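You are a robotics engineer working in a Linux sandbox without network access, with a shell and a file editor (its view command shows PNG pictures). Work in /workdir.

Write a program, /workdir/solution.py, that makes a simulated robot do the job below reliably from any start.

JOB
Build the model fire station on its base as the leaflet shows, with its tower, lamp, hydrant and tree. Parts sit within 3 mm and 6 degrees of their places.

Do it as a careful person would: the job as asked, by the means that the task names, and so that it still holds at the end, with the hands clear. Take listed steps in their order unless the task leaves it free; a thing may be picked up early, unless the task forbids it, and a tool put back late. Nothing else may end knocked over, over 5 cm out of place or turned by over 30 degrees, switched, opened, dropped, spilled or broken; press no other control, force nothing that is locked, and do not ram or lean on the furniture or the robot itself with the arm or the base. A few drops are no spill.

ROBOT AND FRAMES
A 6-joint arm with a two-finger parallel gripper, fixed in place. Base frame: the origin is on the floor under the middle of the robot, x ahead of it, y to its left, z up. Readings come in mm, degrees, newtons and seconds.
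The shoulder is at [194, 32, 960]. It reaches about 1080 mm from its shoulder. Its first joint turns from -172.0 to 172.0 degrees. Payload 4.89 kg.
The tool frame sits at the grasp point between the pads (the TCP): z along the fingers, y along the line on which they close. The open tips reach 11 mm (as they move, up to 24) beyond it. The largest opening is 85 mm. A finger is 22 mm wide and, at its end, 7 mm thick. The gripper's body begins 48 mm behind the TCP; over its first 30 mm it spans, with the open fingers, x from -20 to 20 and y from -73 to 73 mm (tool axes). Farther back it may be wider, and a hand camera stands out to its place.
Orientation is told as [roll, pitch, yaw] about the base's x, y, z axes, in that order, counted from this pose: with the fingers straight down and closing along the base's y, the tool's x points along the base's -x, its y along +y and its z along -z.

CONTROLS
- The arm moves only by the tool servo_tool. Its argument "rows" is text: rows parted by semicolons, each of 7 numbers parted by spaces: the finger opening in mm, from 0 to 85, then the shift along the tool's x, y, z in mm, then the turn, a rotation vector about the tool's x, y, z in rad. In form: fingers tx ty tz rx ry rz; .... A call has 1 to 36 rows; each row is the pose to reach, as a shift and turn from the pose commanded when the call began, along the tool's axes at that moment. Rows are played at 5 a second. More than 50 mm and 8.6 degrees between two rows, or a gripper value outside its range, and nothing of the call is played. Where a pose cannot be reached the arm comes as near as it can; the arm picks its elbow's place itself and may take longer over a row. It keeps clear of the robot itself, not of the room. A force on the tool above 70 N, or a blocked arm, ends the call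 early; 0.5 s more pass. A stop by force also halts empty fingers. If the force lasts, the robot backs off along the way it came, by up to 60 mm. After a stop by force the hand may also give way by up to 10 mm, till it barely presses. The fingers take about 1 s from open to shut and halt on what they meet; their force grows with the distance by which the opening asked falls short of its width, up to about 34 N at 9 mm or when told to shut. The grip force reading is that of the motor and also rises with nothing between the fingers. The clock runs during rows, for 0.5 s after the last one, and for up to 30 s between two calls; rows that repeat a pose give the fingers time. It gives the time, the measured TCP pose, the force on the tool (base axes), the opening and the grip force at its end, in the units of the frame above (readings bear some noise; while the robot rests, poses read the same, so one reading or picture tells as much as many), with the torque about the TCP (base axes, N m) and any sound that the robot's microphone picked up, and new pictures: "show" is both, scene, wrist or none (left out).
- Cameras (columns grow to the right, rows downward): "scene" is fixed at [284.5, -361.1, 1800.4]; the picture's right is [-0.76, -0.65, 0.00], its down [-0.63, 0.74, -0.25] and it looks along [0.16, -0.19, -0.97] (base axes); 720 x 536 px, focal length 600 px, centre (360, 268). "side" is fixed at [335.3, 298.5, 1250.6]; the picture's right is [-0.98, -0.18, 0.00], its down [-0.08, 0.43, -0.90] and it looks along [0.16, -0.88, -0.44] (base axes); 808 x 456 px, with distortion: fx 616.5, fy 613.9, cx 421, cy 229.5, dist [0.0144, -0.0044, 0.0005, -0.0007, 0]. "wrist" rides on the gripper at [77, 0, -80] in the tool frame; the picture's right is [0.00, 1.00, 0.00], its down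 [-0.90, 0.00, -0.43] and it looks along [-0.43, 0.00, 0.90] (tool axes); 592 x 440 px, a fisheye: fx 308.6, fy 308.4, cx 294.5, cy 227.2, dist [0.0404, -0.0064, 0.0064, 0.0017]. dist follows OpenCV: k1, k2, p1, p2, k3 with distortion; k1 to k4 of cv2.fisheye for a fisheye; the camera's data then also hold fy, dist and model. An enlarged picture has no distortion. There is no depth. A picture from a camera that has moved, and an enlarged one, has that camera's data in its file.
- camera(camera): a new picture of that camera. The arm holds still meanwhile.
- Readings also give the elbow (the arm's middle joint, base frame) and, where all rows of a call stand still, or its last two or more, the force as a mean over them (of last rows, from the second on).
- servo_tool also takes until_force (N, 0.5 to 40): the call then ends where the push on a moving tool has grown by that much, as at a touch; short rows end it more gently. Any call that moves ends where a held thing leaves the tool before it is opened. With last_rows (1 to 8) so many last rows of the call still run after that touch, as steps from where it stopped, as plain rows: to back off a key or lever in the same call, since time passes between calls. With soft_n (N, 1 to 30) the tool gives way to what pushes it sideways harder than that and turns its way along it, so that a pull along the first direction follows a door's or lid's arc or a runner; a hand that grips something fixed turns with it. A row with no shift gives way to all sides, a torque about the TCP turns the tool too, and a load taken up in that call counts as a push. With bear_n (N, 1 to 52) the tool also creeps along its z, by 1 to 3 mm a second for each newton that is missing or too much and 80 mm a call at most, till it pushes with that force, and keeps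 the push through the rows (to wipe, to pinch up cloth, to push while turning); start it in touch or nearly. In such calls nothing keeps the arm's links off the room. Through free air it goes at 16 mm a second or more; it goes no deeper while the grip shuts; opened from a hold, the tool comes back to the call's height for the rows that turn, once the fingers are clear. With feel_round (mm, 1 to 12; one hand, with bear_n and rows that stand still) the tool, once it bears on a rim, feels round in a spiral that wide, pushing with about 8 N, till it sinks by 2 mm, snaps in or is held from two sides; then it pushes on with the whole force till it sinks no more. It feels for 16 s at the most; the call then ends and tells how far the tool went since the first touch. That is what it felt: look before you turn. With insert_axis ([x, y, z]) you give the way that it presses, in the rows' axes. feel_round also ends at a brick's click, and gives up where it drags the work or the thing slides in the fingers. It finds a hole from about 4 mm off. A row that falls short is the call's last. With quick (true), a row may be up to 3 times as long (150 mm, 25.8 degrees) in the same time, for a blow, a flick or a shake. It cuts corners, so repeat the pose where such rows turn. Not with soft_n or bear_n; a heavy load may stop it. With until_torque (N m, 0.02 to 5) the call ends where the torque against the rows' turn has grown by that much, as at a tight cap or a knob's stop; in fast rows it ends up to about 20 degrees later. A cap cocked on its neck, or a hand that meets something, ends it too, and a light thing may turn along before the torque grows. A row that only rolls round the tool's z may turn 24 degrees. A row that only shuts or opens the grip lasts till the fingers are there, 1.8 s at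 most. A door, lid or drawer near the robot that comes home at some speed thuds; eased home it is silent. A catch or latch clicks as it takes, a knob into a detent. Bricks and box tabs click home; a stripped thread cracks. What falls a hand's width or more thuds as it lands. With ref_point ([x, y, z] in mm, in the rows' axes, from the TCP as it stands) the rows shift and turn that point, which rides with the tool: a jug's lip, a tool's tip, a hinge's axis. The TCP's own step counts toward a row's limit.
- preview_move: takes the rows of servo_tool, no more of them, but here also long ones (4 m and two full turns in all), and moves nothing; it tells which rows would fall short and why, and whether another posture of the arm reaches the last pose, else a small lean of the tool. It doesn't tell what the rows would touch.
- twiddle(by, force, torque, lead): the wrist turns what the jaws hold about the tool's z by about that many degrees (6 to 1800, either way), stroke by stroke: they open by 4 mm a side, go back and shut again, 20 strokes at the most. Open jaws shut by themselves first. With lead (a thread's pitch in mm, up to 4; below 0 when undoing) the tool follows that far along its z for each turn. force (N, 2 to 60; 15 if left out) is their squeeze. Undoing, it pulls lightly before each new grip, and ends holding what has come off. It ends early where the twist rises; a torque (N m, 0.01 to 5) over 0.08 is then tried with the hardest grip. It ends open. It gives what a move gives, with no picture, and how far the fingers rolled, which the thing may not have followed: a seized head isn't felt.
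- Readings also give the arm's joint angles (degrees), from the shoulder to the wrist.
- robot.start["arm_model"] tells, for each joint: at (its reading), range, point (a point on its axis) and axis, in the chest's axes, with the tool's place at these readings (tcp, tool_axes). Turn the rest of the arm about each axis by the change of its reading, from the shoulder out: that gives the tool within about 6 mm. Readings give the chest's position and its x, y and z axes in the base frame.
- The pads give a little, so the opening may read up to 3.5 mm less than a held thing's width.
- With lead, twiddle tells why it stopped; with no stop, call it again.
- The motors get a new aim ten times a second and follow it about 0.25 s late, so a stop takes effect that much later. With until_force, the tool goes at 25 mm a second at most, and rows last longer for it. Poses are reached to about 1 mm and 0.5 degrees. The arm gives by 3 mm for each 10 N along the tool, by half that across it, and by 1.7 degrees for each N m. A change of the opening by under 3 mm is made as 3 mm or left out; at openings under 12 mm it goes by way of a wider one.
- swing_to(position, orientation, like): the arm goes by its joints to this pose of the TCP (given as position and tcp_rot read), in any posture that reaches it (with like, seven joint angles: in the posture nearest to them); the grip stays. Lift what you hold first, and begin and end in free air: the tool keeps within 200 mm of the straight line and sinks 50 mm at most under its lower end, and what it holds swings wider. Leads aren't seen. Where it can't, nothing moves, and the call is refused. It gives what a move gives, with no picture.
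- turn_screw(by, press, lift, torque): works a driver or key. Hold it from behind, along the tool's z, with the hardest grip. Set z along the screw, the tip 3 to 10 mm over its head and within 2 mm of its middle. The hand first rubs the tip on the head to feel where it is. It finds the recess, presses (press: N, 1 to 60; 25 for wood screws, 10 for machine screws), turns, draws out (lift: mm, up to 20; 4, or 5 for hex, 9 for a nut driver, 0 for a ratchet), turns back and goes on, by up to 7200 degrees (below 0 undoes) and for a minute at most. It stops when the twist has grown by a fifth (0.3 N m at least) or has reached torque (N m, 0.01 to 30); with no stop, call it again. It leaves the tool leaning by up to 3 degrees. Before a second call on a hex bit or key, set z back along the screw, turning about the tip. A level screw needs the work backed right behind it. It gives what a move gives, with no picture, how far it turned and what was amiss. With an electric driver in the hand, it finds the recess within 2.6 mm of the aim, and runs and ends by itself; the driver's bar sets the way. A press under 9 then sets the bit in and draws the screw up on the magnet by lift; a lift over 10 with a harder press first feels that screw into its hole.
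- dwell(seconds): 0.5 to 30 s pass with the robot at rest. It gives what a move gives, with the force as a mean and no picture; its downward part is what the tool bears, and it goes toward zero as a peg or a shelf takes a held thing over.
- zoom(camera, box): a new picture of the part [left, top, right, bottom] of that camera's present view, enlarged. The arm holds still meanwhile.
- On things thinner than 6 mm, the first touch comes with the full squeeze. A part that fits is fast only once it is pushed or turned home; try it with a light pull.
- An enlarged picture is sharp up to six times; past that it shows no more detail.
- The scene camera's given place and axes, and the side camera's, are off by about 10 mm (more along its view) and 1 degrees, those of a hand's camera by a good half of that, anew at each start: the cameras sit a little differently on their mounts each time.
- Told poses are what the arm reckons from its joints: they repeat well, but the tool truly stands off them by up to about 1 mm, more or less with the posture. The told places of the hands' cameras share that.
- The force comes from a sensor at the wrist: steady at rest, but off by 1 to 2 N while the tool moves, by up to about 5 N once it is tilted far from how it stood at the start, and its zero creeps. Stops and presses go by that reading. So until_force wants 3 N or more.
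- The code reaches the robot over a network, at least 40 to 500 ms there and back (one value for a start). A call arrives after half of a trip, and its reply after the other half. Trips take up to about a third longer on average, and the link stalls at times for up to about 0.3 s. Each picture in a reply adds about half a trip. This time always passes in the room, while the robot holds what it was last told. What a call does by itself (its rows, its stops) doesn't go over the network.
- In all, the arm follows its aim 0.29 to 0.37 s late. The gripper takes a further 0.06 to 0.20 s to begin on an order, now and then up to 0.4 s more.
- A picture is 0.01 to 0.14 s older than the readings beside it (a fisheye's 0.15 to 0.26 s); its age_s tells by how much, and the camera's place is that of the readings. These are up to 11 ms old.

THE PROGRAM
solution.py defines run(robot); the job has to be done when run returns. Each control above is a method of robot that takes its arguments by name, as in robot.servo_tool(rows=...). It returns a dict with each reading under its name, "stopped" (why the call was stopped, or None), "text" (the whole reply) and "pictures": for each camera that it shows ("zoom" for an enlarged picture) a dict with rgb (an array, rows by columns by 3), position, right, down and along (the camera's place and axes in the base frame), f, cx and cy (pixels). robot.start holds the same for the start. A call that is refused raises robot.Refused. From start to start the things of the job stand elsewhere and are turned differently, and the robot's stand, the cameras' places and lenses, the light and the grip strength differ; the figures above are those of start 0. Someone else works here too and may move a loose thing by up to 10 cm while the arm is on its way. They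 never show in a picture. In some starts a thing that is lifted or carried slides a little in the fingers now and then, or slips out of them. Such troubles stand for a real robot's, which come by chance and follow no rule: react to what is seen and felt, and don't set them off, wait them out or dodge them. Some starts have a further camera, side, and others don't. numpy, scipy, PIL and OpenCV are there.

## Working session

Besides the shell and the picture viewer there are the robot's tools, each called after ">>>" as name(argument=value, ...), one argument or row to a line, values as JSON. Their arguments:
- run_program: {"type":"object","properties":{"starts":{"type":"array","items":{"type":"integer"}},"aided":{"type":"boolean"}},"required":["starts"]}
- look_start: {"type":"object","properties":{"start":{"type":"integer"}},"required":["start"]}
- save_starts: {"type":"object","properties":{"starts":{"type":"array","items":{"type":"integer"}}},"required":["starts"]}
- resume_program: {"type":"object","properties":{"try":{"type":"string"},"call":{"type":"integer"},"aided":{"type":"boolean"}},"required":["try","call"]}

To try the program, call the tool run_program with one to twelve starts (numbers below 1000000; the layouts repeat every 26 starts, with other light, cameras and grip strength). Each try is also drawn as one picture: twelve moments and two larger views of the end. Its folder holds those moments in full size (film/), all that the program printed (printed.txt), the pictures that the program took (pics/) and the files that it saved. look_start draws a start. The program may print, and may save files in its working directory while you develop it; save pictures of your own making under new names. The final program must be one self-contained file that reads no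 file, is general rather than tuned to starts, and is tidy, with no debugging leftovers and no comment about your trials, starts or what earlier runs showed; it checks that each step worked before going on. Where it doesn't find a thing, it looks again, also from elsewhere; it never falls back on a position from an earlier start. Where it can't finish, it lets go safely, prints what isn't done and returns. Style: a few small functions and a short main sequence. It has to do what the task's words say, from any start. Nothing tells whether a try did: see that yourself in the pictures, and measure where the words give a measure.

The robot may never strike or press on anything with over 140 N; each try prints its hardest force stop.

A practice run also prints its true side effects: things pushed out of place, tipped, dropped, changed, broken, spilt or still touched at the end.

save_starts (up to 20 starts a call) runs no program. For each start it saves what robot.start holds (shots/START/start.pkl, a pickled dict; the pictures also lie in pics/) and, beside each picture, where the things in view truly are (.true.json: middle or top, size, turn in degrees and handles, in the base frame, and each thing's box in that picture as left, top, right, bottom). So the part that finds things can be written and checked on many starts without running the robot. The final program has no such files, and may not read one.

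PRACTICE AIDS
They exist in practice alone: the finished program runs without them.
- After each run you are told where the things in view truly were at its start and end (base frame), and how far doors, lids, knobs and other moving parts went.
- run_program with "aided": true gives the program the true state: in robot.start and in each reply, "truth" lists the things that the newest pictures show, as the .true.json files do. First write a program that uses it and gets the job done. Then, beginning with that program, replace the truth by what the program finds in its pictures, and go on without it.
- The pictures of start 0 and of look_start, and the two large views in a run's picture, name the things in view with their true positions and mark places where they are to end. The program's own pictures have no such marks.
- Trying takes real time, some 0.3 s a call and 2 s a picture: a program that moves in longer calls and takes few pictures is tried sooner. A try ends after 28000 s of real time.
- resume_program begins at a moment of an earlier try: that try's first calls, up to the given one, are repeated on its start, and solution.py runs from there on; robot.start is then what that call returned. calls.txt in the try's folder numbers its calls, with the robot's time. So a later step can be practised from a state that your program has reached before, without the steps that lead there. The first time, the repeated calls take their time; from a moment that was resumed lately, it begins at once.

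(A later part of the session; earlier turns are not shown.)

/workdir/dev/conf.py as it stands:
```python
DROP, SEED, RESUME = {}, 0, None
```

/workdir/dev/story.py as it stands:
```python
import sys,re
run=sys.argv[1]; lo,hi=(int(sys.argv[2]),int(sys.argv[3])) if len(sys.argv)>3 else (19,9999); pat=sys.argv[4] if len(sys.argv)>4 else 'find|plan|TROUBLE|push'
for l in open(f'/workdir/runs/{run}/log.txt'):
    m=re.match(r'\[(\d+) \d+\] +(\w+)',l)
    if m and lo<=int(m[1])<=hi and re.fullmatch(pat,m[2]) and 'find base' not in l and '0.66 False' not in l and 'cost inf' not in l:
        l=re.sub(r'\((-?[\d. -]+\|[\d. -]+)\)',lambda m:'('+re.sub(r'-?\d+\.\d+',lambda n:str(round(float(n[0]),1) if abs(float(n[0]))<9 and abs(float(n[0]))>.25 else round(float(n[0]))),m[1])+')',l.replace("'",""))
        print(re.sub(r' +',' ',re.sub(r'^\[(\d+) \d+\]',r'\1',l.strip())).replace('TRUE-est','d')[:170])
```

```bash
cd /workdir && cat src/f_bench.py
```

```text
# ---------------------------------------------------------------- the bench: what stands where

SIGHT = unit(np.array([-.3, 0, .95]))   # a line of sight of the hand's camera that is clear of the fingers
TABLE = 740                             # about the height of a work table; the board's is measured
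HEADROOM = 125                          # above the board: higher than any loose part
FAINT, LIKELY, CERTAIN = .1, .4, .66    # scores of a match


def over(thing, size, points, margin=0):
    return (abs(apply(inv(thing.pose), points)[..., :2]) < np.divide(size[:2], 2) + margin).all(-1)


class Bench:
    def __init__(self, robot):
        self.robot, self.arm = robot, Arm(robot)
        self.gain, self.correction, self.scale = 1, np.eye(4), 1
        self.board, self.base, self.leaflet = make_board(), make_base(), make_leaflet()
        self.walls, self.fixtures = make_walls(self.base), [self.leaflet]
        self.parts = [*self.walls, make_roof(self.base), *make_tower(self.base), *make_street(self.base)]

    def things(self, *but):
        return [t for t in (self.base, *self.parts, *self.fixtures) if t.pose is not None and t not in but]

    def put(self, thing, T):
        """Notes a thing's pose; what is built onto it goes along."""
        for part in self.parts:
            if part.built and part.on is thing:
                self.put(part, T @ inv(thing.pose) @ part.pose)
        thing.pose = T

    def ground(self, points, margin=0):
        """The height of the board or the table under the points."""
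        return self.board.pose[2, 3] - BOARD[2] * ~over(self.board, BOARD, points, margin)

    def floor(self, points):
        """The same, with the base's plate."""
        return np.where(over(self.base, PLATE, points), self.base.pose[2, 3] + SEAT, self.ground(points))

    def cloud(self, things):
        return cKDTree(np.vstack([apply(t.pose, np.vstack([t.shape.skin, t.shape.edges[0][::2]])) for t in things]))

    def gap(self, T, opening, cloud):
        """The room between a cloud of points and the hand and wrist."""
        shape, links = hand(opening), self.arm.links(T)
        near = cloud.data
        for axis in (2, 0, 1):
            along = near @ T[:3, axis] - T[:3, 3] @ T[:3, axis]
            near = near[(along > shape.low[axis] - 20) & (along < shape.high[axis] + 20)]
        near = apply(inv(T), near)
        return min(shape.distance(near).min(initial=20), cloud.query(links)[0].min() - 60,
                   (links[:, 2] - self.ground(links)).min() - 60)

    def headway(self, load=(), low=False):
        """A function for how far the tool must rise from a pose to be above all things, or if low, those under it."""
        def cells(points):
            return tuple(np.int32(points[:, :2].T // 10 + 200))

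        def need(T):
            points = np.vstack([apply(T, body), self.arm.links(T) - 75 * UP])
            return (tops[cells(points)] - points[:, 2]).max()

        body, level = np.vstack([hand(OPEN).edges[0], hand(0).edges[0], *load]), self.board.pose[2, 3]
        ceiling = max([level + HEADROOM] + [t.corners()[:, 2].max() + 25 for t in self.things(*self.fixtures)])
        tops, known = np.full((400, 400), level + 20 if low else ceiling), self.cloud(self.things()).data
        np.maximum.at(tops, cells(known), known[:, 2] + 20)
        tops = cv2.dilate(tops, np.ones((5, 5)))
        return need

    def travel(self, goal):
        self.arm.travel(goal, self.headway(), 40)

    def approach(self, goal, load=(), low=False):
        """Travels to above the goal, slowly with a load, then goes down feeling for anything in the way."""
        need = self.headway(load, low)
        self.arm.travel(self.arm.above(goal, need), need, 14 if load else 40)
        if need(goal) > 1 and not self.arm.slide(goal, until_force=8, show="wrist"):
            raise Trouble("something was in the way")

    def withdraw(self):
        """Sets down what is still held, and rises clear of everything."""
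        arm = self.arm
        if arm.holding:
            arm.slide(moved(arm.aim, -250 * UP), 2, until_force=5)
            arm.grip(arm.width + 10)
        arm.slide(arm.above(arm.aim, self.headway()), 30)
        arm.opening = OPEN

    def look(self, points, margin=15):
        """An enlarged picture from the hand's camera that holds the points."""
        lens, local = self.arm.lens, apply(inv(self.arm.tool @ self.arm.mount @ self.correction), points)
        angle = np.arctan2(norm(local[:, :2], axis=1), local[:, 2])[:, None]
        pixels = unit(local[:, :2]) * angle * (1 + lens["dist"][0] * angle ** 2) * lens["f"] + (lens["cx"], lens["cy"])
        full, margin = np.array(lens["rgb"].shape[1::-1]), margin * lens["f"] / norm(local, axis=1).min()
        low, high = np.clip(pixels.min(0) - margin, 0, full), np.clip(pixels.max(0) + margin, 0, full)
        size = int(np.clip(max(high - low), 100, full[1]))
        left, top = (int(v) for v in np.clip((low + high - size) / 2, 0, full - size))
        reply = self.robot.zoom(camera="wrist", box=[left, top, left + size, top + size])
        return View(reply["pictures"]["zoom"], self.arm, self.gain, self.correction, self.scale)

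    def vantage(self, points, normals, distance, screens=(), taken=(), slant=25):
        """A free pose of the tool from which the points show well, and from another side than in the views taken."""
        arm, middle, choices = self.arm, points.mean(0), []
        swing = arm.joints(pose(middle) @ DOWN)[0]
        for yaw, pitch, roll, extra in itertools.product(range(-165, 180, 30), (-40, -20, 0, 20, 45),
                                                         (0, -30, 30), (0, 50)):
            T = pose((0, 0, 0), roll, pitch, swing + yaw) @ DOWN
            sight = apply(T, SIGHT)
            eye = middle - (distance + extra) * sight
            T = moved(T, eye - apply(T, arm.mount[:3, 3]))
            if arm.reaches(T) and apply(T, hand(OPEN).corners)[:, 2].min() > self.board.pose[2, 3] + HEADROOM:
                cost = (norm(arm.joints(T)[3:] - arm.joints(arm.aim)[3:]) / 150 + extra / 100
                        + abs(np.degrees(np.arccos(-sight[2])) - slant) / 25 - 4 * abs(normals @ sight).mean()
                        + sum(4 * np.exp(-norm(unit(middle - view.eye) - sight) ** 2 / .25) for view in taken))
                choices.append((cost, eye, T))
        best, cloud = (np.inf, None), self.cloud(self.things())
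        for cost, eye, T in sorted(choices, key=first):
            if cost < best[0] and self.gap(T, OPEN, cloud) > 15:
                hidden = np.mean(~in_sight(eye, points, [(t.shape, t.pose) for t in screens]))
                best = min(best, (cost + 5 * hidden, T), key=first)
        if best[1] is None:
            raise Trouble("there is no place to look from")
        return best[1]

    def inspect(self, thing, count, views=(), distance=220, margin=15):
        """Adds close pictures of a thing from further sides to the views."""
        (points, normals, _), T, views = thing.shape.samples(100), thing.pose, list(views)
        for _ in range(count):
            self.travel(self.vantage(apply(T, points), normals @ T[:3, :3].T, distance, self.things(thing), views))
            views.append(self.look(thing.corners(), margin))
        return views

    def look_down(self, middle, slant=5):
        """A wide picture from high above a point."""
        patch = middle + np.array([(i, j, 0) for i in (-230, 230) for j in (-230, 230)])
        self.travel(self.vantage(patch, UP, 370, slant=slant))
        return self.look(patch, 0)

    def overview(self, slant=5):
        return [self.look_down(apply(self.board.pose, (x, -15, 0)), slant) for x in (300, 100, -100, -300)]

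    def as_known(self, middle):
        """Whether every part's place is known, and a new picture shows the things round that point still there."""
        views = [self.look_down(np.r_[middle[:2], self.board.pose[2, 3]])]
        seen = [colour_match(t.shape, t.pose, views, self.things(t)) for t in self.things(*self.fixtures)]
        log("known", *("%s %.2f %.2f" % (t.name, *s) for t, s in zip(self.things(), seen) if s[0] < .4 < s[1]))  # DEV
        return len(seen) > len(self.parts) and all(match > .3 or shown < .5 for match, shown in seen)

    def possible(self, thing, T):
        """From 0 to 1: a thing rests on something, and is neither sunk into the ground nor inside another."""
        shape, skin, inside = thing.shape, apply(T, thing.shape.skin), 0
        if not thing.on or thing.on.pose is not None and norm((thing.on.pose @ thing.seat - T)[:3, 3]) < 8:
            return 1
        heights = np.where(over(self.board, BOARD, skin, 20), skin[:, 2] - self.ground(skin, -4), 0)
        gap = heights.min()
        for other in self.things(thing, self.leaflet):
            points = apply(inv(T) @ other.pose, other.shape.skin - 2 * other.shape.normals)
            distances = shape.distance(points[norm(points - shape.middle, axis=1) < shape.radius + 10])
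            gap, inside = distances.min(initial=gap), inside + np.sum(distances < -.7)
        return (gap < 10 and np.mean(heights < -3) < .03) / (1 + (inside / 40) ** 2)

    def score(self, thing, T, quality, views):
        """How likely the thing is at T: its edges and colours show, and not just those of a like thing behind it."""
        others, points = self.things(thing), apply(T, thing.shape.samples(100)[0])
        match, shown = colour_match(thing.shape, T, views, others)
        like = [t for t in self.things(thing, self.base, self.leaflet) if akin(t.shape.colour, thing.shape.colour)]
        fresh = (sum(view.shows(3 * points - 2 * view.eye, like).sum() for view in views)
                 / max(1, sum(view.shows(points, []).sum() for view in views)))
        return quality * match * min(1, .2 + 2 * shown) * min(1, .4 + 1.5 * fresh) * self.possible(thing, T)

    def refine(self, thing, T, views, floor):
        """A score and the exact pose for a rough one; the thing rests level unless the pictures say otherwise."""
        def scored(start, doubt, reach):
            self.put(thing, start)
            T, quality = fit(thing.shape, start, views, self.things(thing), doubt, reach)
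            return self.score(thing, T, quality, views), T

        tilt = 1 if thing is self.base else 8
        score, T = scored(T, spread(5, 5, 4, tilt, tilt, 10), 8)
        if FAINT < score < CERTAIN:
            score, T = max((score, T), scored(T, spread(5, 5, 5, tilt, tilt, 10), 12), key=first)
        return max((score - .06, T), scored(thing.levelled(T, floor), spread(5, 5, .2, 0, 0, 5), 6), key=first)

    def guesses(self, thing, views, floor, wrong):
        """Rough poses: where the thing was, where it belongs, then level or leaning anywhere but at the wrong spots."""
        def allowed(points):
            far = [norm((points - spot)[:, :2], axis=1) > thing.shape.radius for spot in wrong]
            return over(self.board, BOARD, points, 90) & np.all(far, axis=0)

        yield thing.pose
        if thing.on and thing.on.pose is not None:
            yield thing.on.pose @ thing.seat
        others = self.things(thing) if thing.on else []
        for tilt, discount in ((0, 1), (10, 1), (35, 1), (120, 1), (35, .7), (120, .7)) if thing.on else [(0, 1)]:
            for rest in (thing.rests * 3)[:3]:
                yield search(thing.shape, views, others, floor, allowed, rest, tilt, discount)

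    def find(self, thing, views, least=LIKELY):
        """Searches the views for a thing, upright or fallen. If it is there, notes its pose and gives its score."""
        best, wrong, floor = (least, thing.pose), [], self.ground if thing is self.base else self.floor
        for T in self.guesses(thing, views, floor, wrong):
            if T is not None:
                score, T = self.refine(thing, T, views, floor)
                log("  guess", "%.2f" % score, fmt(T @ pose(thing.shape.middle)))  # DEV
                best = max(best, (score - .03 * (best[0] > least), T), key=first)
                if score > CERTAIN:
                    break
                if colour_match(thing.shape, T, views, self.things(thing))[0] < .4 and not thing.windows:
                    wrong.append(apply(T, thing.shape.middle))
        self.put(thing, best[1])
        log("find", thing.name, len(views), "%.2f" % best[0], best[0] > least and (fmt(thing.pose), off(thing)))  # DEV
        return best[0] * (best[0] > least)

    def find_top(self, wall, views):
        """A wall's outline is the same both ways up; its windows tell which end is the top."""
        flipped = wall.pose @ pose(2 * wall.shape.middle, roll=180)
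        here, there = (np.vstack([view.skin(wall.windows, T, self.things())[0] for view in views]).sum(0)
                       for T in (wall.pose, flipped))
        log("top", wall.name, "%.2f %.2f" % (here[0] / (here[1] + 1), there[0] / (there[1] + 1)))  # DEV
        if here[0] * there[1] > 1.15 * here[1] * there[0]:   # redder where the windows should be
            wall.pose = flipped

    def locate(self, thing):
        """Measures a thing from close by; where it has fallen or the match is weak, from more sides."""
        if thing.pose is None:
            raise Trouble(f"the {thing.name} was not found")
        views = self.inspect(thing, 2, margin=40 if thing.tries else 15)
        score = self.find(thing, views, FAINT)
        if score < CERTAIN or lean(thing.pose) > 10:
            views = self.inspect(thing, 2, views, margin=25)
            keep(self, thing, views)  # DEV
            score = self.find(thing, views)
        if not score:
            thing.pose = thing.pose if thing.built else None
            raise Trouble(f"the {thing.name} is not where it was")
        if thing.windows:
            self.find_top(thing, views)

    def take_stock(self, views):
        """Checks that each part is where it was, and searches for the others; the surest are settled first."""
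        keep(self, None, views)  # DEV
        for part in self.things(self.base, *self.fixtures):
            match, shown = colour_match(part.shape, part.pose, views, self.things(part))
            log("stock", part.name, "%.2f %.2f" % (match, shown))  # DEV
            if shown > .5 and match < (.25 if part.built else .5):
                part.pose = None
            part.built &= part.pose is not None and part.on.built
        by_size = sorted(self.parts, key=lambda part: -np.prod(part.shape.high + 10))
        for least, part in itertools.product((CERTAIN, LIKELY, FAINT), by_size):
            if part.pose is None:
                self.find(part, views, least)


# ---------------------------------------------------------------- the first survey

def balance(images):
    """Gains that give the light table top its usual colour."""
    return np.array([165, 158, 142]) / np.percentile(np.vstack([i.reshape(-1, 3) for i in images]), 85, axis=0)


def rough_board(view):
    """The pose at which the picture is darker inside the board's rim than outside, all round; its y points away."""
    rim = np.array([(x / 6, y / 2, 0) for x in range(-6, 7) for y in range(-2, 3) if abs(x) == 6 or abs(y) == 2])

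    def merit(tries):
        turns = Rotation.from_euler("z", -tries[:, 3:], degrees=True).as_matrix()
        inner, outer = (view.sample(rim * np.add(BOARD, extra) / 2 @ turns + tries[:, None, :3]).sum(2) + 1
                        for extra in (-30, 30))
        return np.log(outer / inner).clip(-.3, .9).sum(1)

    rays = np.c_[RANDOM.uniform(-.7, .7, (30000, 2)) * view.centre / view.f, np.ones(30000)] @ view.pose[:3, :3].T
    spots = view.eye + rays * (TABLE - view.eye[2]) / rays[:, 2:]
    bests = np.array([anneal(merit, np.c_[spots, RANDOM.uniform(0, 180, 30000)], (50, 50, 0, 4), 25) for _ in range(3)])
    *xyz, yaw = bests[merit(bests).argmax()]
    return max((pose(xyz, yaw=yaw + turn) for turn in (0, 180)), key=lambda T: T[:2, 1] @ T[:2, 3])


def find_board(bench):
    """Finds the board roughly with the fixed camera, then gives pictures of it from the hand's."""
    board, scene, bench.gain = bench.board, bench.robot.camera(camera="scene")["pictures"]["scene"], 1
    board.pose = bench.leaflet.pose = rough_board(View(scene, bench.arm, 1))
    views = bench.overview()
    bench.gain = balance([view.image for view in views])
    for view in views:
        view.image *= bench.gain
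    log("rough board", fmt(board.pose))  # DEV
    for reach in (140, 50):
        board.pose, quality = fit(board.shape, board.pose, views, [], spread(50, 50, 0, 0, 0, 5), reach)
        log("board", fmt(board.pose), quality)  # DEV
    grey = np.vstack([rgb[colours == "dark"] for rgb, colours, _ in (v.skin(board.shape, board.pose, []) for v in views)])
    for view in views:
        view.image *= 52 / np.median(grey, axis=0)
    bench.gain *= 52 / np.median(grey, axis=0)
    bench.leaflet.pose = board.pose
    log("gain", bench.gain)  # DEV
    return views


def calibrate(bench, views):
    """Measures the base from all round, and with it the lens and how the camera sits on the hand."""
    base, board = bench.base, bench.board
    guesses = [search(base.shape, views, [], bench.ground, lambda points: over(board, BOARD, points))
               for _ in range(3)]
    if guesses[0] is None:
        return False
    base.pose = max(guesses, key=lambda T: colour_match(base.shape, T, views, []))
    near = bench.inspect(base, 5, distance=270)
    told, f = near[0].pose, near[0].f
    base.pose, quality = fit(base.shape, base.pose, near + views, [], spread(8, 8, 8, .05, .05, 4), 24,
                             camera_doubt=np.r_[spread(7, 7, 9, .7, .7, .7), .005])
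    worst = min(fit(base.shape, base.pose, [view], [], spread(0, 0, 0, 0, 0, 0), 1)[1] for view in near)
    log("calibrated", fmt(inv(told) @ near[0].pose), near[0].f / f, "base", fmt(base.pose), "%.2f %.2f" % (worst, quality))  # DEV
    if quality < .68 or worst < .55:
        return False
    bench.correction, bench.scale, board.pose[2, 3] = inv(told) @ near[0].pose, near[0].f / f, base.pose[2, 3]
    board.pose = bench.leaflet.pose = fit(board.shape, board.pose, views, [base], spread(9, 9, 0, 0, 0, 2), 24)[0]
    log("board", fmt(board.pose), off(board))  # DEV
    return True


def survey(bench):
    for _ in range(4):
        views = find_board(bench)
        if calibrate(bench, views):
            bench.take_stock(views)
            bench.fixtures += [make_holder(wall.pose) for wall in bench.walls if wall.pose is not None]
            return
    raise Trouble("the base was not found")
```

```bash
cd /workdir && cat dev/hooks.py; python3 dev/story.py 035_start265 40 70; ls runs/035_start265 | head -50
```

```text
# DEV hooks
import warnings; warnings.filterwarnings("ignore", "Gimbal")
STATE = {"truth": {}, "reply": None, "n": 0, "rounds": 7}
NAMES = {"base": "diorama base", "long wall": "long brick wall", "left wall": "short brick wall", "right wall": "short brick wall", "left door": "red bay door", "right door": "red bay door", "name wall": "name wall", "roof": "station roof", "tower": "hose tower", "belfry": "belfry", "spire": "green spire", "tree": "model tree", "hydrant": "hydrant", "lamp": "street lamp", "board": "black work board"}
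def fmt(T): return '(%.2f %.2f %.2f | %.2f %.2f %.2f)' % (*T[:3, 3], *Rotation.from_matrix(T[:3, :3]).as_euler('xyz', degrees=True))
def log(*a):
    STATE["upset"] = a[0] == "TROUBLE" or (STATE.get("upset") and a[0] != "gripped")
    with open("log.txt", "a") as f: print("[%d %.0f]" % (STATE["n"], STATE.get("clock", 0)), *a, file=f)
def last():
    r = STATE["reply"]
    return [(r["stopped"] or "")[:40]] + [l for l in r["text"].split("\n") if "sound" in l or "heard" in l or "click" in l]
def off(part):
    c = [np.array(t["centre"]) - apply(part.pose, part.shape.middle) for t in STATE.get("now", []) if t["name"] == NAMES[part.name]]
    t = [t for t in STATE.get("now", []) if t["name"] == NAMES[part.name]]
    if not c: return ""
    i = np.argmin(norm(c, axis=1))
    return "TRUE-est %s tilt %s" % (c[i].round(1), t[i]["tilt"])
def shot(view, things, bench):
    im = np.uint8(np.clip(view.image, 0, 255))
    for t in things:
        P = apply(t.pose, t.shape.outline(apply(inv(t.pose), view.eye))[0]); P = P[view.shows(P, bench.things(t))]
        for p in view.pixels(P): cv2.circle(im, tuple(int(v) for v in np.round(p * 16)), 12, (0, 255, 0), -1, cv2.LINE_AA, 4)
    cv2.imwrite("s%04d_%s.jpg" % (STATE["n"], things[-1].name.replace(" ", "")), im[:, :, ::-1])
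def keep(bench, thing, views):
    import pickle
    if thing is None or thing.pose is None or lean(thing.pose) > 10 or STATE.get("upset"):
        V = [dict(pose=v.pose, f=v.f, centre=v.centre, tool=v.hand[1], png=cv2.imencode(".png", np.uint8(np.clip(v.image + .5, 0, 255)))[1]) for v in views]
        pickle.dump(dict(thing=thing and thing.name, views=V, board=bench.board.pose, truth=STATE.get("now"), holders=[f.pose for f in bench.fixtures if f.name == "holder"], shoulder=bench.arm.shoulder,
                         poses={t.name: (t.pose, t.built) for t in [bench.base] + bench.parts}), open("k%04d.pkl" % STATE["n"], "wb"))
class Spy:
    def __init__(s, robot):
        s.r, s.start, s.Refused = robot, robot.start, robot.Refused; s.note(robot.start)
        if RESUME: s.start = {**robot.start, **RESUME["start"], "pictures": {**robot.servo_tool(rows="85 0 0 0 0 0 0", show="both")["pictures"]}}; globals()["DICE"] = np.random.default_rng(SEED); return
        global DICE; DICE = np.random.default_rng(int(robot.start["pictures"]["scene"]["rgb"].sum()) + SEED)
    def note(s, r):
        STATE["reply"] = r; STATE["clock"] = r.get("clock", STATE.get("clock"))
        if r.get("truth"):
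            STATE["now"] = r["truth"]
            for t in r["truth"]: STATE["truth"][t["name"], tuple(t["centre"])] = t
        import json
        with open("replies.txt", "a") as f: f.write(json.dumps({"n": STATE["n"], **{k: v for k, v in r.items() if k != "pictures"}}, default=lambda a: np.asarray(a).tolist()) + "\n")
        return r
    def __getattr__(s, name):
        def call(**k):
            STATE["n"] += 1; STATE["zooms"] = STATE.get("zooms", 0) + (name == "zoom")
            if name == "servo_tool" and STATE.pop("drop", 0):
                rows = k["rows"].split(";"); at = DICE.integers(1, max(2, len(rows) - 3))
                k["rows"] = ";".join(rows[:at] + [" ".join(["%.1f" % min(85, float(r.split()[0]) + 22)] + r.split()[1:]) for r in rows[at:at + 4]])
                return s.note({**s.r.servo_tool(**k), "stopped": "test drop"})
            return s.note(getattr(s.r, name)(**k))
        return call
_travel, _carry = Arm.travel, carry
def travel(self, goal, need, step):
    STATE["drop"] = step < 20 and STATE.pop("doomed", 0)
    _travel(self, goal, need, step)
def carry(bench, part, *a):
    STATE["doomed"] = part.tries == 0 and DICE.random() < DROP.get(part.name, DROP.get("*", 0))
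    _carry(bench, part, *a)
Arm.travel = travel
_put_in = put_in
def put_in(bench, part):
    if STATE.pop("first", 0) or give_up(bench, 0): raise Trouble("resumed or done")
    try: _put_in(bench, part)
    except Trouble:
        part.fails = getattr(part, "fails", 0) + 1
        if part.fails > 4 or part.tries > 8:
            log("GIVEN UP", part.name); print("GIVEN UP", part.name)
            bench.parts = [p for p in bench.parts if p is not part and p.on is not part and p.on.on is not part]
            bench.fixtures += [part] * (part.pose is not None); part.built = True
        raise
def give_up(bench, turn):
    return bool(RESUME) and all(p.built for p in bench.parts if p.name in RESUME["until"])
def resumed(bench):
    if not RESUME: return False
    R = RESUME; bench.gain, bench.correction, bench.scale = np.array(R["gain"]), pose(R["cal"][:3], *R["cal"][3:6]), R["cal"][6]
    bench.board.pose = bench.leaflet.pose = np.array(R["board"]); bench.fixtures += [make_holder(np.array(T)) for T in R["holders"]]
    for t in [bench.base] + bench.parts:
        T, t.built = R["poses"].get(t.name, (None, True)); t.pose = T and np.array(T); t.tries = int(t.name in R["until"])
    bench.parts = [p for p in bench.parts if p.name in R["poses"]]; STATE["first"] = 1
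    return True
52 find left wall 2 0.80 ((644 -297 747 | 0 0 90), d [-0.1 -0.3 0.9] tilt 0)
52 plan left wall cost 0.2 ((0 0 76 | 180 0 180), 30, (671 -392 768 | 0 0 0))
64 TROUBLE the arm was stopped on its way, or lost what it held [stopped in row 8: the force on the tool ]
calls.txt
film
film.png
k0019.pkl
k0077.pkl
k0085.pkl
k0098.pkl
k0106.pkl
k0119.pkl
k0128.pkl
k0141.pkl
k0149.pkl
k0162.pkl
k0234.pkl
k0555.pkl
log.txt
pics
printed.txt
replies.txt
s0028_longwall.jpg
s0033_longwall.jpg
s0037_longwall.jpg
s0038_base.jpg
s0047_longwall.jpg
s0057_leftwall.jpg
s0062_leftwall.jpg
s0171_rightwall.jpg
s0176_rightwall.jpg
s0180_rightwall.jpg
s0181_base.jpg
s0192_rightwall.jpg
s0193_base.jpg
s0205_rightwall.jpg
s0206_base.jpg
s0216_rightwall.jpg
s0243_rightwall.jpg
s0248_rightwall.jpg
s0252_rightwall.jpg
s0253_base.jpg
s0262_rightwall.jpg
s0272_leftdoor.jpg
s0277_leftdoor.jpg
s0281_leftdoor.jpg
s0282_base.jpg
s0292_leftdoor.jpg
s0302_rightdoor.jpg
s0307_rightdoor.jpg
s0310_rightdoor.jpg
s0311_base.jpg
s0320_rightdoor.jpg
```

```bash
cd /workdir && awk '/^\[(4[5-9]|5[0-9]|6[0-9]) /' runs/035_start265/log.txt | cut -c1-220; python3 - <<'E'
import json
for l in open('runs/035_start265/replies.txt'):
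    r=json.loads(l)
    if 53<=r['n']<=67:
        print(r['n'], r.get('clock'), r.get('position'), r.get('tcp_rot'), r.get('ft_force'), r.get('grip_width'), r.get('grasp_force'), r.get('stopped'))
        for t in r.get('truth') or []:
            if 'short' in t['name'] or 'base' in t['name']: print('     ', t['name'], t['centre'], t.get('tilt'), t.get('turn'))
E
sed -n 60,68p runs/035_start265/calls.txt | cut -c1-1500
```

```text
[47 128] measure long wall (-0.10 0.09 0.15 | 0.04 -0.05 -0.06) 0.92 TRUE-est [ 0.5 -0.2  0.2] tilt 0
[52 141]   guess 0.80 (644.08 -296.65 789.07 | -0.00 -0.00 90.13)
[52 141] find left wall 2 0.80 ('(644.08 -296.65 747.22 | -0.00 -0.00 90.13)', 'TRUE-est [-0.1 -0.3  0.9] tilt 0')
[52 141] top left wall 0.80 1.89
[52 141] plan left wall cost 0.2 ('(-0.00 0.00 75.95 | 180.00 0.00 180.00)', 30, '(670.92 -391.75 767.89 | -0.02 -0.09 0.07)')
[54 145] known
[57 153] measure left wall (-0.00 -0.21 0.01 | 0.03 -0.01 -0.09) 0.98 TRUE-est [-0.1 -0.3  0.9] tilt 0
[61 162] gripped 5.9 [-0.2  0.1  0.5] 38.1
[62 162] measure left wall (-0.07 -0.04 0.33 | 0.08 0.20 0.05) 0.92 TRUE-est [ 0.2 -0.4  0.9] tilt 0
[64 166] TROUBLE the arm was stopped on its way, or lost what it held ['stopped in row 8: the force on the tool ']
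53 145.1 [596.7, -347.9, 1017.5] [-0.2, 19.8, -176.1] [-1.2, -0.6, -0.5] 84.8 0.0 None
      diorama base [647.0, -497.0, 803.0] 0 None
      short brick wall [644.0, -297.0, 790.0] 0 None
      short brick wall [644.0, -197.0, 790.0] 0 None
54 None None None None None None None
      diorama base [647.0, -497.0, 803.0] 0 None
      short brick wall [644.0, -297.0, 790.0] 0 None
      short brick wall [644.0, -197.0, 790.0] 0 None
55 150.5 [645.1, -296.8, 907.3] [-0.2, 0.2, -90.0] [-0.6, -0.5, 0.3] 30.0 0.0 None
      diorama base [647.0, -497.0, 803.0] 0 None
      short brick wall [644.0, -297.0, 790.0] 0 None
      short brick wall [644.0, -197.0, 790.0] 0 None
56 153.1 [644.7, -296.9, 866.5] [-0.2, 0.2, -90.0] [-0.3, -0.3, 0.1] 30.0 0.1 None
      diorama base [647.0, -497.0, 803.0] 0 None
      short brick wall [644.0, -297.0, 790.0] 0 None
      short brick wall [644.0, -197.0, 790.0] 0 None
57 None None None None None None None
      diorama base [647.0, -497.0, 803.0] 0 None
      short brick wall [644.0, -297.0, 790.0] 0 None
      short brick wall [644.0, -197.0, 790.0] 0 None
58 154.4 [644.7, -296.9, 866.6] [-0.2, 0.2, -90.0] [-0.4, -0.4, 0.3] 30.0 0.1 None
      diorama base [647.0, -497.0, 803.0] 0 None
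      short brick wall [644.0, -297.0, 790.0] 0 None
      short brick wall [644.0, -197.0, 790.0] 0 None
59 158.3 [644.1, -297.0, 823.4] [-0.2, 0.2, -90.0] [-0.4, -0.3, 0.0] 30.0 0.0 None
      diorama base [647.0, -497.0, 803.0] 0 None
      short brick wall [644.0, -297.0, 790.0] 0 None
      short brick wall [644.0, -197.0, 790.0] 0 None
60 160.2 [644.1, -296.9, 823.5] [-0.1, -0.3, -90.0] [-0.4, -0.5, 0.3] 9.9 0.1 None
      diorama base [647.0, -497.0, 803.0] 0 None
      short brick wall [644.0, -297.0, 790.0] 0 None
      short brick wall [644.0, -197.0, 790.0] 0 None
61 161.9 [644.1, -296.9, 823.4] [-0.1, -0.3, -90.0] [-0.2, 0.1, 0.5] 5.9 38.1 None
      diorama base [647.0, -497.0, 803.0] 0 None
      short brick wall [644.0, -297.0, 790.0] 0 None
      short brick wall [644.0, -197.0, 790.0] 0 None
62 None None None None None None None
      diorama base [647.0, -497.0, 803.0] 0 None
      short brick wall [644.0, -297.0, 790.0] 0 None
      short brick wall [644.0, -197.0, 790.0] 0 None
63 164.0 [643.9, -296.7, 842.6] [-0.1, -0.3, -90.0] [0.1, -0.5, -0.4] 5.9 38.7 None
      diorama base [647.0, -497.0, 803.0] 0 None
      short brick wall [644.0, -297.0, 809.0] 0 None
      short brick wall [644.0, -197.0, 790.0] 0 None
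64 166.3 [650.8, -314.3, 864.5] [-0.1, 0.2, -72.7] [-0.7, -0.3, -0.2] 5.9 0.0 stopped in row 8: the force on the tool passed its limit at 70 N (the readings are from after the stop); the commanded pose is now the measured one
      diorama base [647.0, -497.0, 803.0] 0 None
      short brick wall [412.0, 425.0, 660.0] 139 None
      short brick wall [644.0, -197.0, 790.0] 0 None
65 167.6 [650.3, -314.0, 907.1] [0.0, 0.1, -72.7] [-0.5, -0.4, -0.4] 0.0 30.4 None
      diorama base [647.0, -497.0, 803.0] 0 None
      short brick wall [-26.0, 1616.0, 3.0] 90 None
      short brick wall [644.0, -197.0, 790.0] 0 None
66 174.5 [516.1, -774.7, 1017.5] [-0.1, 20.3, 159.7] [-0.5, -0.6, -0.4] 85.1 0.0 None
      diorama base [647.0, -497.0, 803.0] 0 None
      short brick wall [-26.0, 1616.0, 3.0] 90 None
      short brick wall [644.0, -197.0, 790.0] 0 None
67 None None None None None None None
      diorama base [647.0, -497.0, 803.0] 0 None
      short brick wall [-26.0, 1616.0, 3.0] 90 None
      short brick wall [644.0, -197.0, 790.0] 0 None
60 160.2 s servo_tool
61 161.9 s servo_tool
62 162.0 s zoom
63 164.0 s servo_tool
64 166.3 s servo_tool
65 167.6 s servo_tool
66 174.5 s servo_tool
67 174.6 s zoom
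68 177.5 s servo_tool
```

View /workdir/runs/035_start265/s0062_leftwall.jpg

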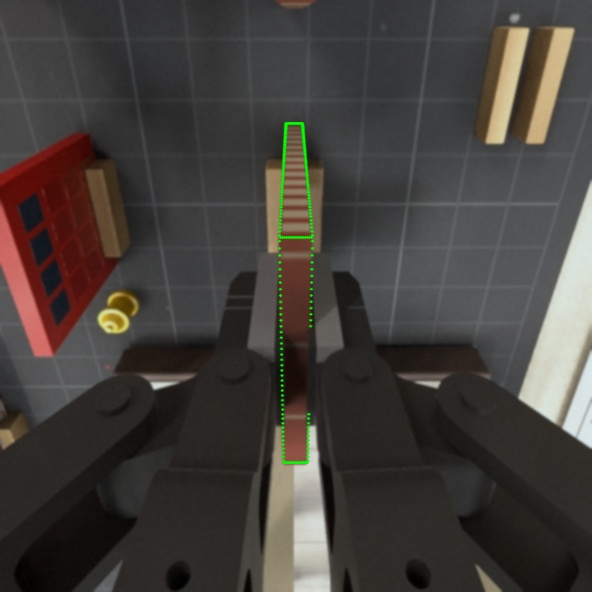

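```bash
cd /workdir && python3 - <<'E'
import json
for l in open('runs/035_start265/replies.txt'):
    r=json.loads(l)
    if r['n'] in (0,63,64,65):
        print(r['n'], r.get('clock'), r.get('position'), r.get('tcp_rot'), r.get('joint angles'), r.get('elbow'))
        print(r.get('text','')[:900])
        for t in r.get('truth') or []:
            print('     ', {k:v for k,v in t.items() if k not in ('box',)})
E
ls runs/035_start265/pics | sed -n 50,80p; cat runs/035_start265/printed.txt | head -20
```

```text
0 0.0 [361.4, -394.1, 1070.0] [0.0, 0.0, 0.1] [-68.3, -1.0, 0.0, 101.7, 100.7, 90.0, -68.4] [64.0, 9.2, 1385.0]
clock: 0.0
position: [361.4, -394.1, 1070.0]
tcp_rot: [0.0, 0.0, 0.1]
ft_force: [0.0, 0.0, 0.0]
ft_torque: [0.0, 0.0, 0.0]
grip_width: 85.1
grasp_force: 0.0
joint angles: [-68.3, -1.0, 0.0, 101.7, 100.7, 90.0, -68.4]
elbow: [64.0, 9.2, 1385.0]
chest position: [-0.0, -0.1, 960.0]
chest axes: [[1.0, 0.0004, 0.0], [-0.0004, 1.0, 0.0], [0.0, 0.0, 1.0]]
      {'name': 'diorama base', 'centre': [647.0, -497.0, 803.0], 'size': [256.0, 164.0, 110.0], 'yaw': -90.0, 'tilt': 0, 'foot_top_z': [748.0, 857.0]}
      {'name': 'long brick wall', 'centre': [719.0, -252.0, 790.0], 'size': [126.0, 6.0, 84.0], 'yaw': -90.0, 'tilt': 0, 'foot_top_z': [748.0, 832.0]}
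      {'name': 'short brick wall', 'centre': [644.0, -297.0, 790.0], 'size': [63.0, 6.0, 84.0], 'yaw': -90.0, 'tilt': 0, 'foot_top_z': [748.0, 832.0]}
      {'name': 'short brick wall', 'centre': [644.0, -197.0, 790.0], 'size': [63.0, 6.0, 84.0], 'yaw': -90.0, 'tilt': 0, 'foot_top_z': [748.0, 832.0]}
      {'name': 'red bay door', 'centre': [567.0, -297.0, 774.0], 'size': [56.0, 6.0, 52.0], 'yaw': -90.0, 'tilt': 0, 'foot_top_z': [748.0, 800.0]}
      {'name': 'red bay door', 'centre': [567.0, -197.0, 774.0], 'size': [56.0, 6.0, 52.0], 'yaw': -90.0, 'tilt': 0, 'foot_top_z': [748.0, 800.0]}
      {'name': 'name wall', 'centre': [494.0, -432.0, 764.0], 'size': [126.0, 6.0, 32.0], 'yaw': -90.0, 'tilt': 0, 'foot_top_z': [748.0, 780.0]}
      {'name': 'station roof', 'centre': [676.0, -829.0, 761.0], 'size': [162.0, 99.0, 26.0], 'yaw': -112.0, 'tilt': 0, 'foot_top_z': [748.0, 774.0]}
      {'name': 'hose tower', 'centre': [421.0, -425.0, 803.0], 'size': [38.0, 38.0, 111.0], 'yaw': -6.0, 'tilt': 0, 'foot_top_z': [748.0, 859.0]}
      {'name': 'belfry', 'centre': [438.0, -514.0, 767.0], 'size': [34.0, 34.0, 38.0], 'yaw': -138.0, 'tilt': 0, 'foot_top_z': [748.0, 786.0]}
      {'name': 'green spire', 'centre': [474.0, -645.0, 765.0], 'size': [40.0, 40.0, 35.0], 'yaw': -157.0, 'tilt': 0, 'foot_top_z': [748.0, 783.0]}
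      {'name': 'street lamp', 'centre': [579.0, -701.0, 782.0], 'size': [17.0, 17.0, 68.0], 'yaw': -60.0, 'tilt': 0, 'foot_top_z': [748.0, 816.0]}
      {'name': 'hydrant', 'centre': [569.0, -345.0, 757.0], 'size': [13.0, 13.0, 18.0], 'yaw': 7.0, 'tilt': 0, 'foot_top_z': [748.0, 766.0]}
      {'name': 'model tree', 'centre': [433.0, -787.0, 783.0], 'size': [36.0, 34.0, 70.0], 'yaw': 178.0, 'tilt': 0, 'foot_top_z': [748.0, 818.0]}
      {'name': 'black work board', 'centre': [589.0, -497.0, 749.0], 'size': [880.0, 340.0, 19.0], 'yaw': -90.0, 'tilt': 0, 'foot_top_z': [740.0, 759.0]}
63 164.0 [643.9, -296.7, 842.6] [-0.1, -0.3, -90.0] [-38.6, 32.3, 0.0, 94.5, 126.9, 90.3, 51.4] [242.1, -136.0, 1319.0]
clock: 164.0
position: [643.9, -296.7, 842.6]
tcp_rot: [-0.1, -0.3, -90.0]
ft_force: [0.1, -0.5, -0.4]
ft_torque: [0.09, 0.01, -0.01]
grip_width: 5.9
grasp_force: 38.7
joint angles: [-38.6, 32.3, 0.0, 94.5, 126.9, 90.3, 51.4]
elbow: [242.1, -136.0, 1319.0]
joints allow a turn about the tool's z of: [120.0, -220.0]
chest position: [-0.0, -0.1, 960.0]
chest axes: [[1.0, 0.0, 0.0], [0.0, 1.0, 0.0], [0.0, 0.0, 1.0]]
      {'name': 'diorama base', 'centre': [647.0, -497.0, 803.0], 'size': [256.0, 164.0, 110.0], 'yaw': -90.0, 'tilt': 0, 'foot_top_z': [748.0, 857.0]}
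      {'name': 'long brick wall', 'centre': [710.0, -462.0, 810.0], 'size': [126.0, 6.0, 84.0], 'yaw': -90.0, 'tilt': 0, 'foot_top_z': [768.0, 852.0]}
      {'name': 'short brick wall', 'centre': [644.0, -297.0, 809.0], 'size': [63.0, 6.0, 84.0], 'yaw': -90.0, 'tilt': 0, 'foot_top_z': [767.0, 851.0]}
      {'name': 'short brick wall', 'centre': [644.0, -197.0, 790.0], 'size': [63.0, 6.0, 84.0], 'yaw': -90.0, 'tilt': 0, 'foot_top_z': [748.0, 832.0]}
      {'name': 'red bay door', 'centre': [567.0, -297.0, 774.0], 'size': [56.0, 6.0, 52.0], 'yaw': -90.0, 'tilt': 0, 'foot_top_z': [748.0, 800.0]}
      {'name': 'red bay door', 'centre': [567.0, -197.0, 774.0], 'size': [56.0, 6.0, 52.0], 'yaw': -90.0, 'tilt': 0, 'foot_top_z': [748.0, 800.0]}
      {'name': 'name wall', 'centre': [494.0, -432.0, 764.0], 'size': [126.0, 6.0, 32.0], 'yaw': -90.0, 'tilt': 0, 'foot_top_z': [748.0, 780.0]}
      {'name': 'station roof', 'centre': [676.0, -829.0, 761.0], 'size': [162.0, 99.0, 26.0], 'yaw': -112.0, 'tilt': 0, 'foot_top_z': [748.0, 774.0]}
      {'name': 'hose tower', 'centre': [421.0, -425.0, 803.0], 'size': [38.0, 38.0, 111.0], 'yaw': -6.0, 'tilt': 0, 'foot_top_z': [748.0, 859.0]}
      {'name': 'belfry', 'centre': [438.0, -514.0, 767.0], 'size': [34.0, 34.0, 38.0], 'yaw': -138.0, 'tilt': 0, 'foot_top_z': [748.0, 786.0]}
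      {'name': 'green spire', 'centre': [474.0, -645.0, 765.0], 'size': [40.0, 40.0, 35.0], 'yaw': -157.0, 'tilt': 0, 'foot_top_z': [748.0, 783.0]}
      {'name': 'street lamp', 'centre': [579.0, -701.0, 782.0], 'size': [17.0, 17.0, 68.0], 'yaw': -60.0, 'tilt': 0, 'foot_top_z': [748.0, 816.0]}
      {'name': 'hydrant', 'centre': [569.0, -345.0, 757.0], 'size': [13.0, 13.0, 18.0], 'yaw': 7.0, 'tilt': 0, 'foot_top_z': [748.0, 766.0]}
      {'name': 'model tree', 'centre': [433.0, -787.0, 783.0], 'size': [36.0, 34.0, 70.0], 'yaw': 178.0, 'tilt': 0, 'foot_top_z': [748.0, 818.0]}
      {'name': 'black work board', 'centre': [589.0, -497.0, 749.0], 'size': [880.0, 340.0, 19.0], 'yaw': -90.0, 'tilt': 0, 'foot_top_z': [740.0, 759.0]}
      {'name': 'leaflet', 'centre': [886.0, -442.0, 873.0], 'size': [420.0, 193.0, 265.0], 'yaw': -88.0, 'tilt': 0, 'foot_top_z': [740.0, 1005.0]}
64 166.3 [650.8, -314.3, 864.5] [-0.1, 0.2, -72.7] [-39.6, 32.3, 0.0, 90.5, 122.5, 89.9, 33.1] [239.0, -139.1, 1318.9]
clock: 166.3
position: [650.8, -314.3, 864.5]
tcp_rot: [-0.1, 0.2, -72.7]
ft_force: [-0.7, -0.3, -0.2]
ft_torque: [0.03, -0.1, -0.02]
grip_width: 5.9
grasp_force: 0.0
joint angles: [-39.6, 32.3, 0.0, 90.5, 122.5, 89.9, 33.1]
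elbow: [239.0, -139.1, 1318.9]
joints allow a turn about the tool's z of: [140.0, -200.0]
chest position: [-0.0, -0.1, 960.0]
chest axes: [[1.0, 0.0, -0.0001], [0.0, 1.0, 0.0], [0.0001, 0.0, 1.0]]
stops so far: 1, the hardest at 70 N
stopped in row 8: the force on the tool passed its limit at 70 N (the readings are from after the stop); the commanded pose is now the measured one
      {'name': 'diorama base', 'centre': [647.0, -497.0, 803.0], 'size': [256.0, 164.0, 110.0], 'yaw': -90.0, 'tilt': 0, 'foot_top_z': [748.0, 857.0]}
      {'name': 'long brick wall', 'centre': [710.0, -462.0, 810.0], 'size': [126.0, 6.0, 84.0], 'yaw': -90.0, 'tilt': 0, 'foot_top_z': [768.0, 852.0]}
      {'name': 'short brick wall', 'centre': [412.0, 425.0, 660.0], 'size': [63.0, 6.0, 84.0], 'yaw': 110.0, 'tilt': 139, 'foot_top_z': [608.0, 712.0]}
      {'name': 'short brick wall', 'centre': [644.0, -197.0, 790.0], 'size': [63.0, 6.0, 84.0], 'yaw': -90.0, 'tilt': 0, 'foot_top_z': [748.0, 832.0]}
      {'name': 'red bay door', 'centre': [567.0, -297.0, 774.0], 'size': [56.0, 6.0, 52.0], 'yaw': -90.0, 'tilt': 0, 'foot_top_z': [748.0, 800.0]}
      {'name': 'red bay door', 'centre': [567.0, -197.0, 774.0], 'size': [56.0, 6.0, 52.0], 'yaw': -90.0, 'tilt': 0, 'foot_top_z': [748.0, 800.0]}
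      {'name': 'name wall', 'centre': [494.0, -432.0, 764.0], 'size': [126.0, 6.0, 32.0], 'yaw': -90.0, 'tilt': 0, 'foot_top_z': [748.0, 780.0]}
      {'name': 'station roof', 'centre': [676.0, -829.0, 761.0], 'size': [162.0, 99.0, 26.0], 'yaw': -112.0, 'tilt': 0, 'foot_top_z': [748.0, 774.0]}
      {'name': 'hose tower', 'centre': [421.0, -425.0, 803.0], 'size': [38.0, 38.0, 111.0], 'yaw': -6.0, 'tilt': 0, 'foot_top_z': [748.0, 859.0]}
      {'name': 'belfry', 'centre': [438.0, -514.0, 767.0], 'size': [34.0, 34.0, 38.0], 'yaw': -138.0, 'tilt': 0, 'foot_top_z': [748.0, 786.0]}
      {'name': 'green spire', 'centre': [474.0, -645.0, 765.0], 'size': [40.0, 40.0, 35.0], 'yaw': -157.0, 'tilt': 0, 'foot_top_z': [748.0, 783.0]}
      {'name': 'street lamp', 'centre': [579.0, -701.0, 782.0], 'size': [17.0, 17.0, 68.0], 'yaw': -60.0, 'tilt': 0, 'foot_top_z': [748.0, 816.0]}
      {'name': 'hydrant', 'centre': [569.0, -345.0, 757.0], 'size': [13.0, 13.0, 18.0], 'yaw': 7.0, 'tilt': 0, 'foot_top_z': [748.0, 766.0]}
      {'name': 'model tree', 'centre': [433.0, -787.0, 783.0], 'size': [36.0, 34.0, 70.0], 'yaw': 178.0, 'tilt': 0, 'foot_top_z': [748.0, 818.0]}
      {'name': 'black work board', 'centre': [589.0, -497.0, 749.0], 'size': [880.0, 340.0, 19.0], 'yaw': -90.0, 'tilt': 0, 'foot_top_z': [740.0, 759.0]}
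      {'name': 'leaflet', 'centre': [886.0, -442.0, 873.0], 'size': [420.0, 193.0, 265.0], 'yaw': -88.0, 'tilt': 0, 'foot_top_z': [740.0, 1005.0]}
65 167.6 [650.3, -314.0, 907.1] [0.0, 0.1, -72.7] [-39.6, 29.3, 0.0, 88.2, 117.4, 89.9, 33.1] [225.0, -126.9, 1331.0]
clock: 167.6
position: [650.3, -314.0, 907.1]
tcp_rot: [0.0, 0.1, -72.7]
ft_force: [-0.5, -0.4, -0.4]
ft_torque: [0.04, -0.06, -0.02]
grip_width: 0.0
grasp_force: 30.4
joint angles: [-39.6, 29.3, 0.0, 88.2, 117.4, 89.9, 33.1]
elbow: [225.0, -126.9, 1331.0]
joints allow a turn about the tool's z of: [140.0, -200.0]
chest position: [-0.0, -0.1, 960.0]
chest axes: [[1.0, 0.0, 0.0], [0.0, 1.0, 0.0], [0.0, 0.0, 1.0]]
heard: thud, thud, thud
stops so far: 1, the hardest at 70 N
      {'name': 'diorama base', 'centre': [647.0, -497.0, 803.0], 'size': [256.0, 164.0, 110.0], 'yaw': -90.0, 'tilt': 0, 'foot_top_z': [748.0, 857.0]}
      {'name': 'long brick wall', 'centre': [710.0, -462.0, 810.0], 'size': [126.0, 6.0, 84.0], 'yaw': -90.0, 'tilt': 0, 'foot_top_z': [768.0, 852.0]}
      {'name': 'short brick wall', 'centre': [-26.0, 1616.0, 3.0], 'size': [63.0, 6.0, 84.0], 'yaw': -29.0, 'tilt': 90, 'foot_top_z': [0.0, 6.0]}
      {'name': 'short brick wall', 'centre': [644.0, -197.0, 790.0], 'size': [63.0, 6.0, 84.0], 'yaw': -90.0, 'tilt': 0, 'foot_top_z': [748.0, 832.0]}
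      {'name': 'red bay door', 'centre': [567.0, -297.0, 774.0], 'size': [56.0, 6.0, 52.0], 'yaw': -90.0, 'tilt': 0, 'foot_top_z': [748.0, 800.0]}
      {'name': 'red bay door', 'centre': [567.0, -197.0, 774.0], 'size': [56.0, 6.0, 52.0], 'yaw': -90.0, 'tilt': 0, 'foot_top_z': [748.0, 800.0]}
      {'name': 'name wall', 'centre': [494.0, -432.0, 764.0], 'size': [126.0, 6.0, 32.0], 'yaw': -90.0, 'tilt': 0, 'foot_top_z': [748.0, 780.0]}
      {'name': 'station roof', 'centre': [676.0, -829.0, 761.0], 'size': [162.0, 99.0, 26.0], 'yaw': -112.0, 'tilt': 0, 'foot_top_z': [748.0, 774.0]}
      {'name': 'hose tower', 'centre': [421.0, -425.0, 803.0], 'size': [38.0, 38.0, 111.0], 'yaw': -6.0, 'tilt': 0, 'foot_top_z': [748.0, 859.0]}
      {'name': 'belfry', 'centre': [438.0, -514.0, 767.0], 'size': [34.0, 34.0, 38.0], 'yaw': -138.0, 'tilt': 0, 'foot_top_z': [748.0, 786.0]}
      {'name': 'green spire', 'centre': [474.0, -645.0, 765.0], 'size': [40.0, 40.0, 35.0], 'yaw': -157.0, 'tilt': 0, 'foot_top_z': [748.0, 783.0]}
      {'name': 'street lamp', 'centre': [579.0, -701.0, 782.0], 'size': [17.0, 17.0, 68.0], 'yaw': -60.0, 'tilt': 0, 'foot_top_z': [748.0, 816.0]}
      {'name': 'hydrant', 'centre': [569.0, -345.0, 757.0], 'size': [13.0, 13.0, 18.0], 'yaw': 7.0, 'tilt': 0, 'foot_top_z': [748.0, 766.0]}
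      {'name': 'model tree', 'centre': [433.0, -787.0, 783.0], 'size': [36.0, 34.0, 70.0], 'yaw': 178.0, 'tilt': 0, 'foot_top_z': [748.0, 818.0]}
      {'name': 'black work board', 'centre': [589.0, -497.0, 749.0], 'size': [880.0, 340.0, 19.0], 'yaw': -90.0, 'tilt': 0, 'foot_top_z': [740.0, 759.0]}
      {'name': 'leaflet', 'centre': [886.0, -442.0, 873.0], 'size': [420.0, 193.0, 265.0], 'yaw': -88.0, 'tilt': 0, 'foot_top_z': [740.0, 1005.0]}
028_wrist.png
030_zoom.json
030_zoom.png
031_wrist.json
031_wrist.png
032_zoom.json
032_zoom.png
033_wrist.json
033_wrist.png
035_wrist.json
035_wrist.png
036_zoom.json
036_zoom.png
037_wrist.json
037_wrist.png
041_wrist.json
041_wrist.png
042_zoom.json
042_zoom.png
045_wrist.json
045_wrist.png
047_wrist.json
047_wrist.png
048_zoom.json
048_zoom.png
049_zoom.json
049_zoom.png
050_wrist.json
050_wrist.png
051_wrist.json
051_wrist.png
Looking again: the arm was stopped on its way, or lost what it held
Looking again: the left wall is not where it was
Looking again: the left wall is not where it was
Looking again: the left wall is not where it was
GIVEN UP left wall
Looking again: the left wall is not where it was
Looking again: the right wall does not go down onto its place
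Not done: nothing
```

```bash
cd /workdir && cat dev/t15.py dev/rs.py mk.sh; grep -n "passed its limit" runs/*/replies.txt | cut -c1-60 | awk -F: '{print $1, $4}' | sort | uniq -c | head -40
```

```text
# what advance would do at kept moments
from core import *
for f in sys.argv[1:]:
    b,by,views,d=kept('../runs/'+f); p=by[d['thing']]; t0=time.time()
    ok=b.find(p,views); 
    if p.windows: b.find_top(p,views)
    print(f,p.name,ok,fmt(p.pose)); t0=time.time()
    for name,fn in (('direct',lambda:plan(b,p,[p.on.pose@p.seat])),('stop',lambda:plan_stop(b,p)),('clear',lambda:plan_clearing(b,p)),('push',lambda:plan_push(b,p))):
        c=fn()
        if c: print('   ',name,'%.0fs'%(time.time()-t0),LOG[-1][1:] if name!='push' else (fmt(c[0]),c[1].round())); break
    else: print('    nothing %.0fs'%(time.time()-t0))
    t0=time.time(); c=plan_push(b,p); print('    push would be',c and (fmt(c[0]),c[1].round()),'%.0fs'%(time.time()-t0))
# rs.py RUN k until... : writes conf.py for a resume at call k
import sys,re,json,pickle,os,numpy as np
run,k=f'/workdir/runs/{sys.argv[1]}',int(sys.argv[2]); d=pickle.load(open(f'{run}/k{k:04d}.pkl','rb')); L=open(run+'/log.txt').read().split('\n')
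num=lambda s:[float(x) for x in re.findall(r'-?\d+\.\d*',s)]; s=json.loads(open(run+'/replies.txt').readline())
R=dict(gain=num([l for l in L if ' gain ' in l][-1].split('gain')[1]),cal=num([l for l in L if 'calibrated' in l][-1].split('calibrated')[1])[:7],board=d['board'].tolist(),holders=[h.tolist() for h in d['holders']],
 poses={n:(None if T is None else T.tolist(),bool(b)) for n,(T,b) in d['poses'].items()},until=sys.argv[3:],start={n:s[n] for n in('chest position','arm_model')})
last=[r for r in map(json.loads,open(run+'/replies.txt')) if r['n']<=k and 'position' in r][-1]
R['start'].update({n:last[n] for n in('position','tcp_rot','grip_width','grasp_force','ft_force')})
open('/workdir/dev/conf.py','w').write(f'DROP, SEED = {{}}, 0\nRESUME = {R!r}\n'); os.system('/workdir/mk.sh')
#!/bin/bash
cd /workdir
if [ "$1" = final ]; then cat src/[a-z]_*.py | grep -v '# DEV$' | sed 's/^         survey(bench)/        survey(bench)/' > solution.py; else cat src/[a-z]_*.py dev/hooks.py dev/conf.py > solution.py; fi
python3 -m py_compile solution.py && wc -l solution.py
      1 runs/032_start13/replies.txt  340, "stopped"
      1 runs/032_start13/replies.txt  344, "stopped"
      1 runs/035_start265/replies.txt  64, "stopped"
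```

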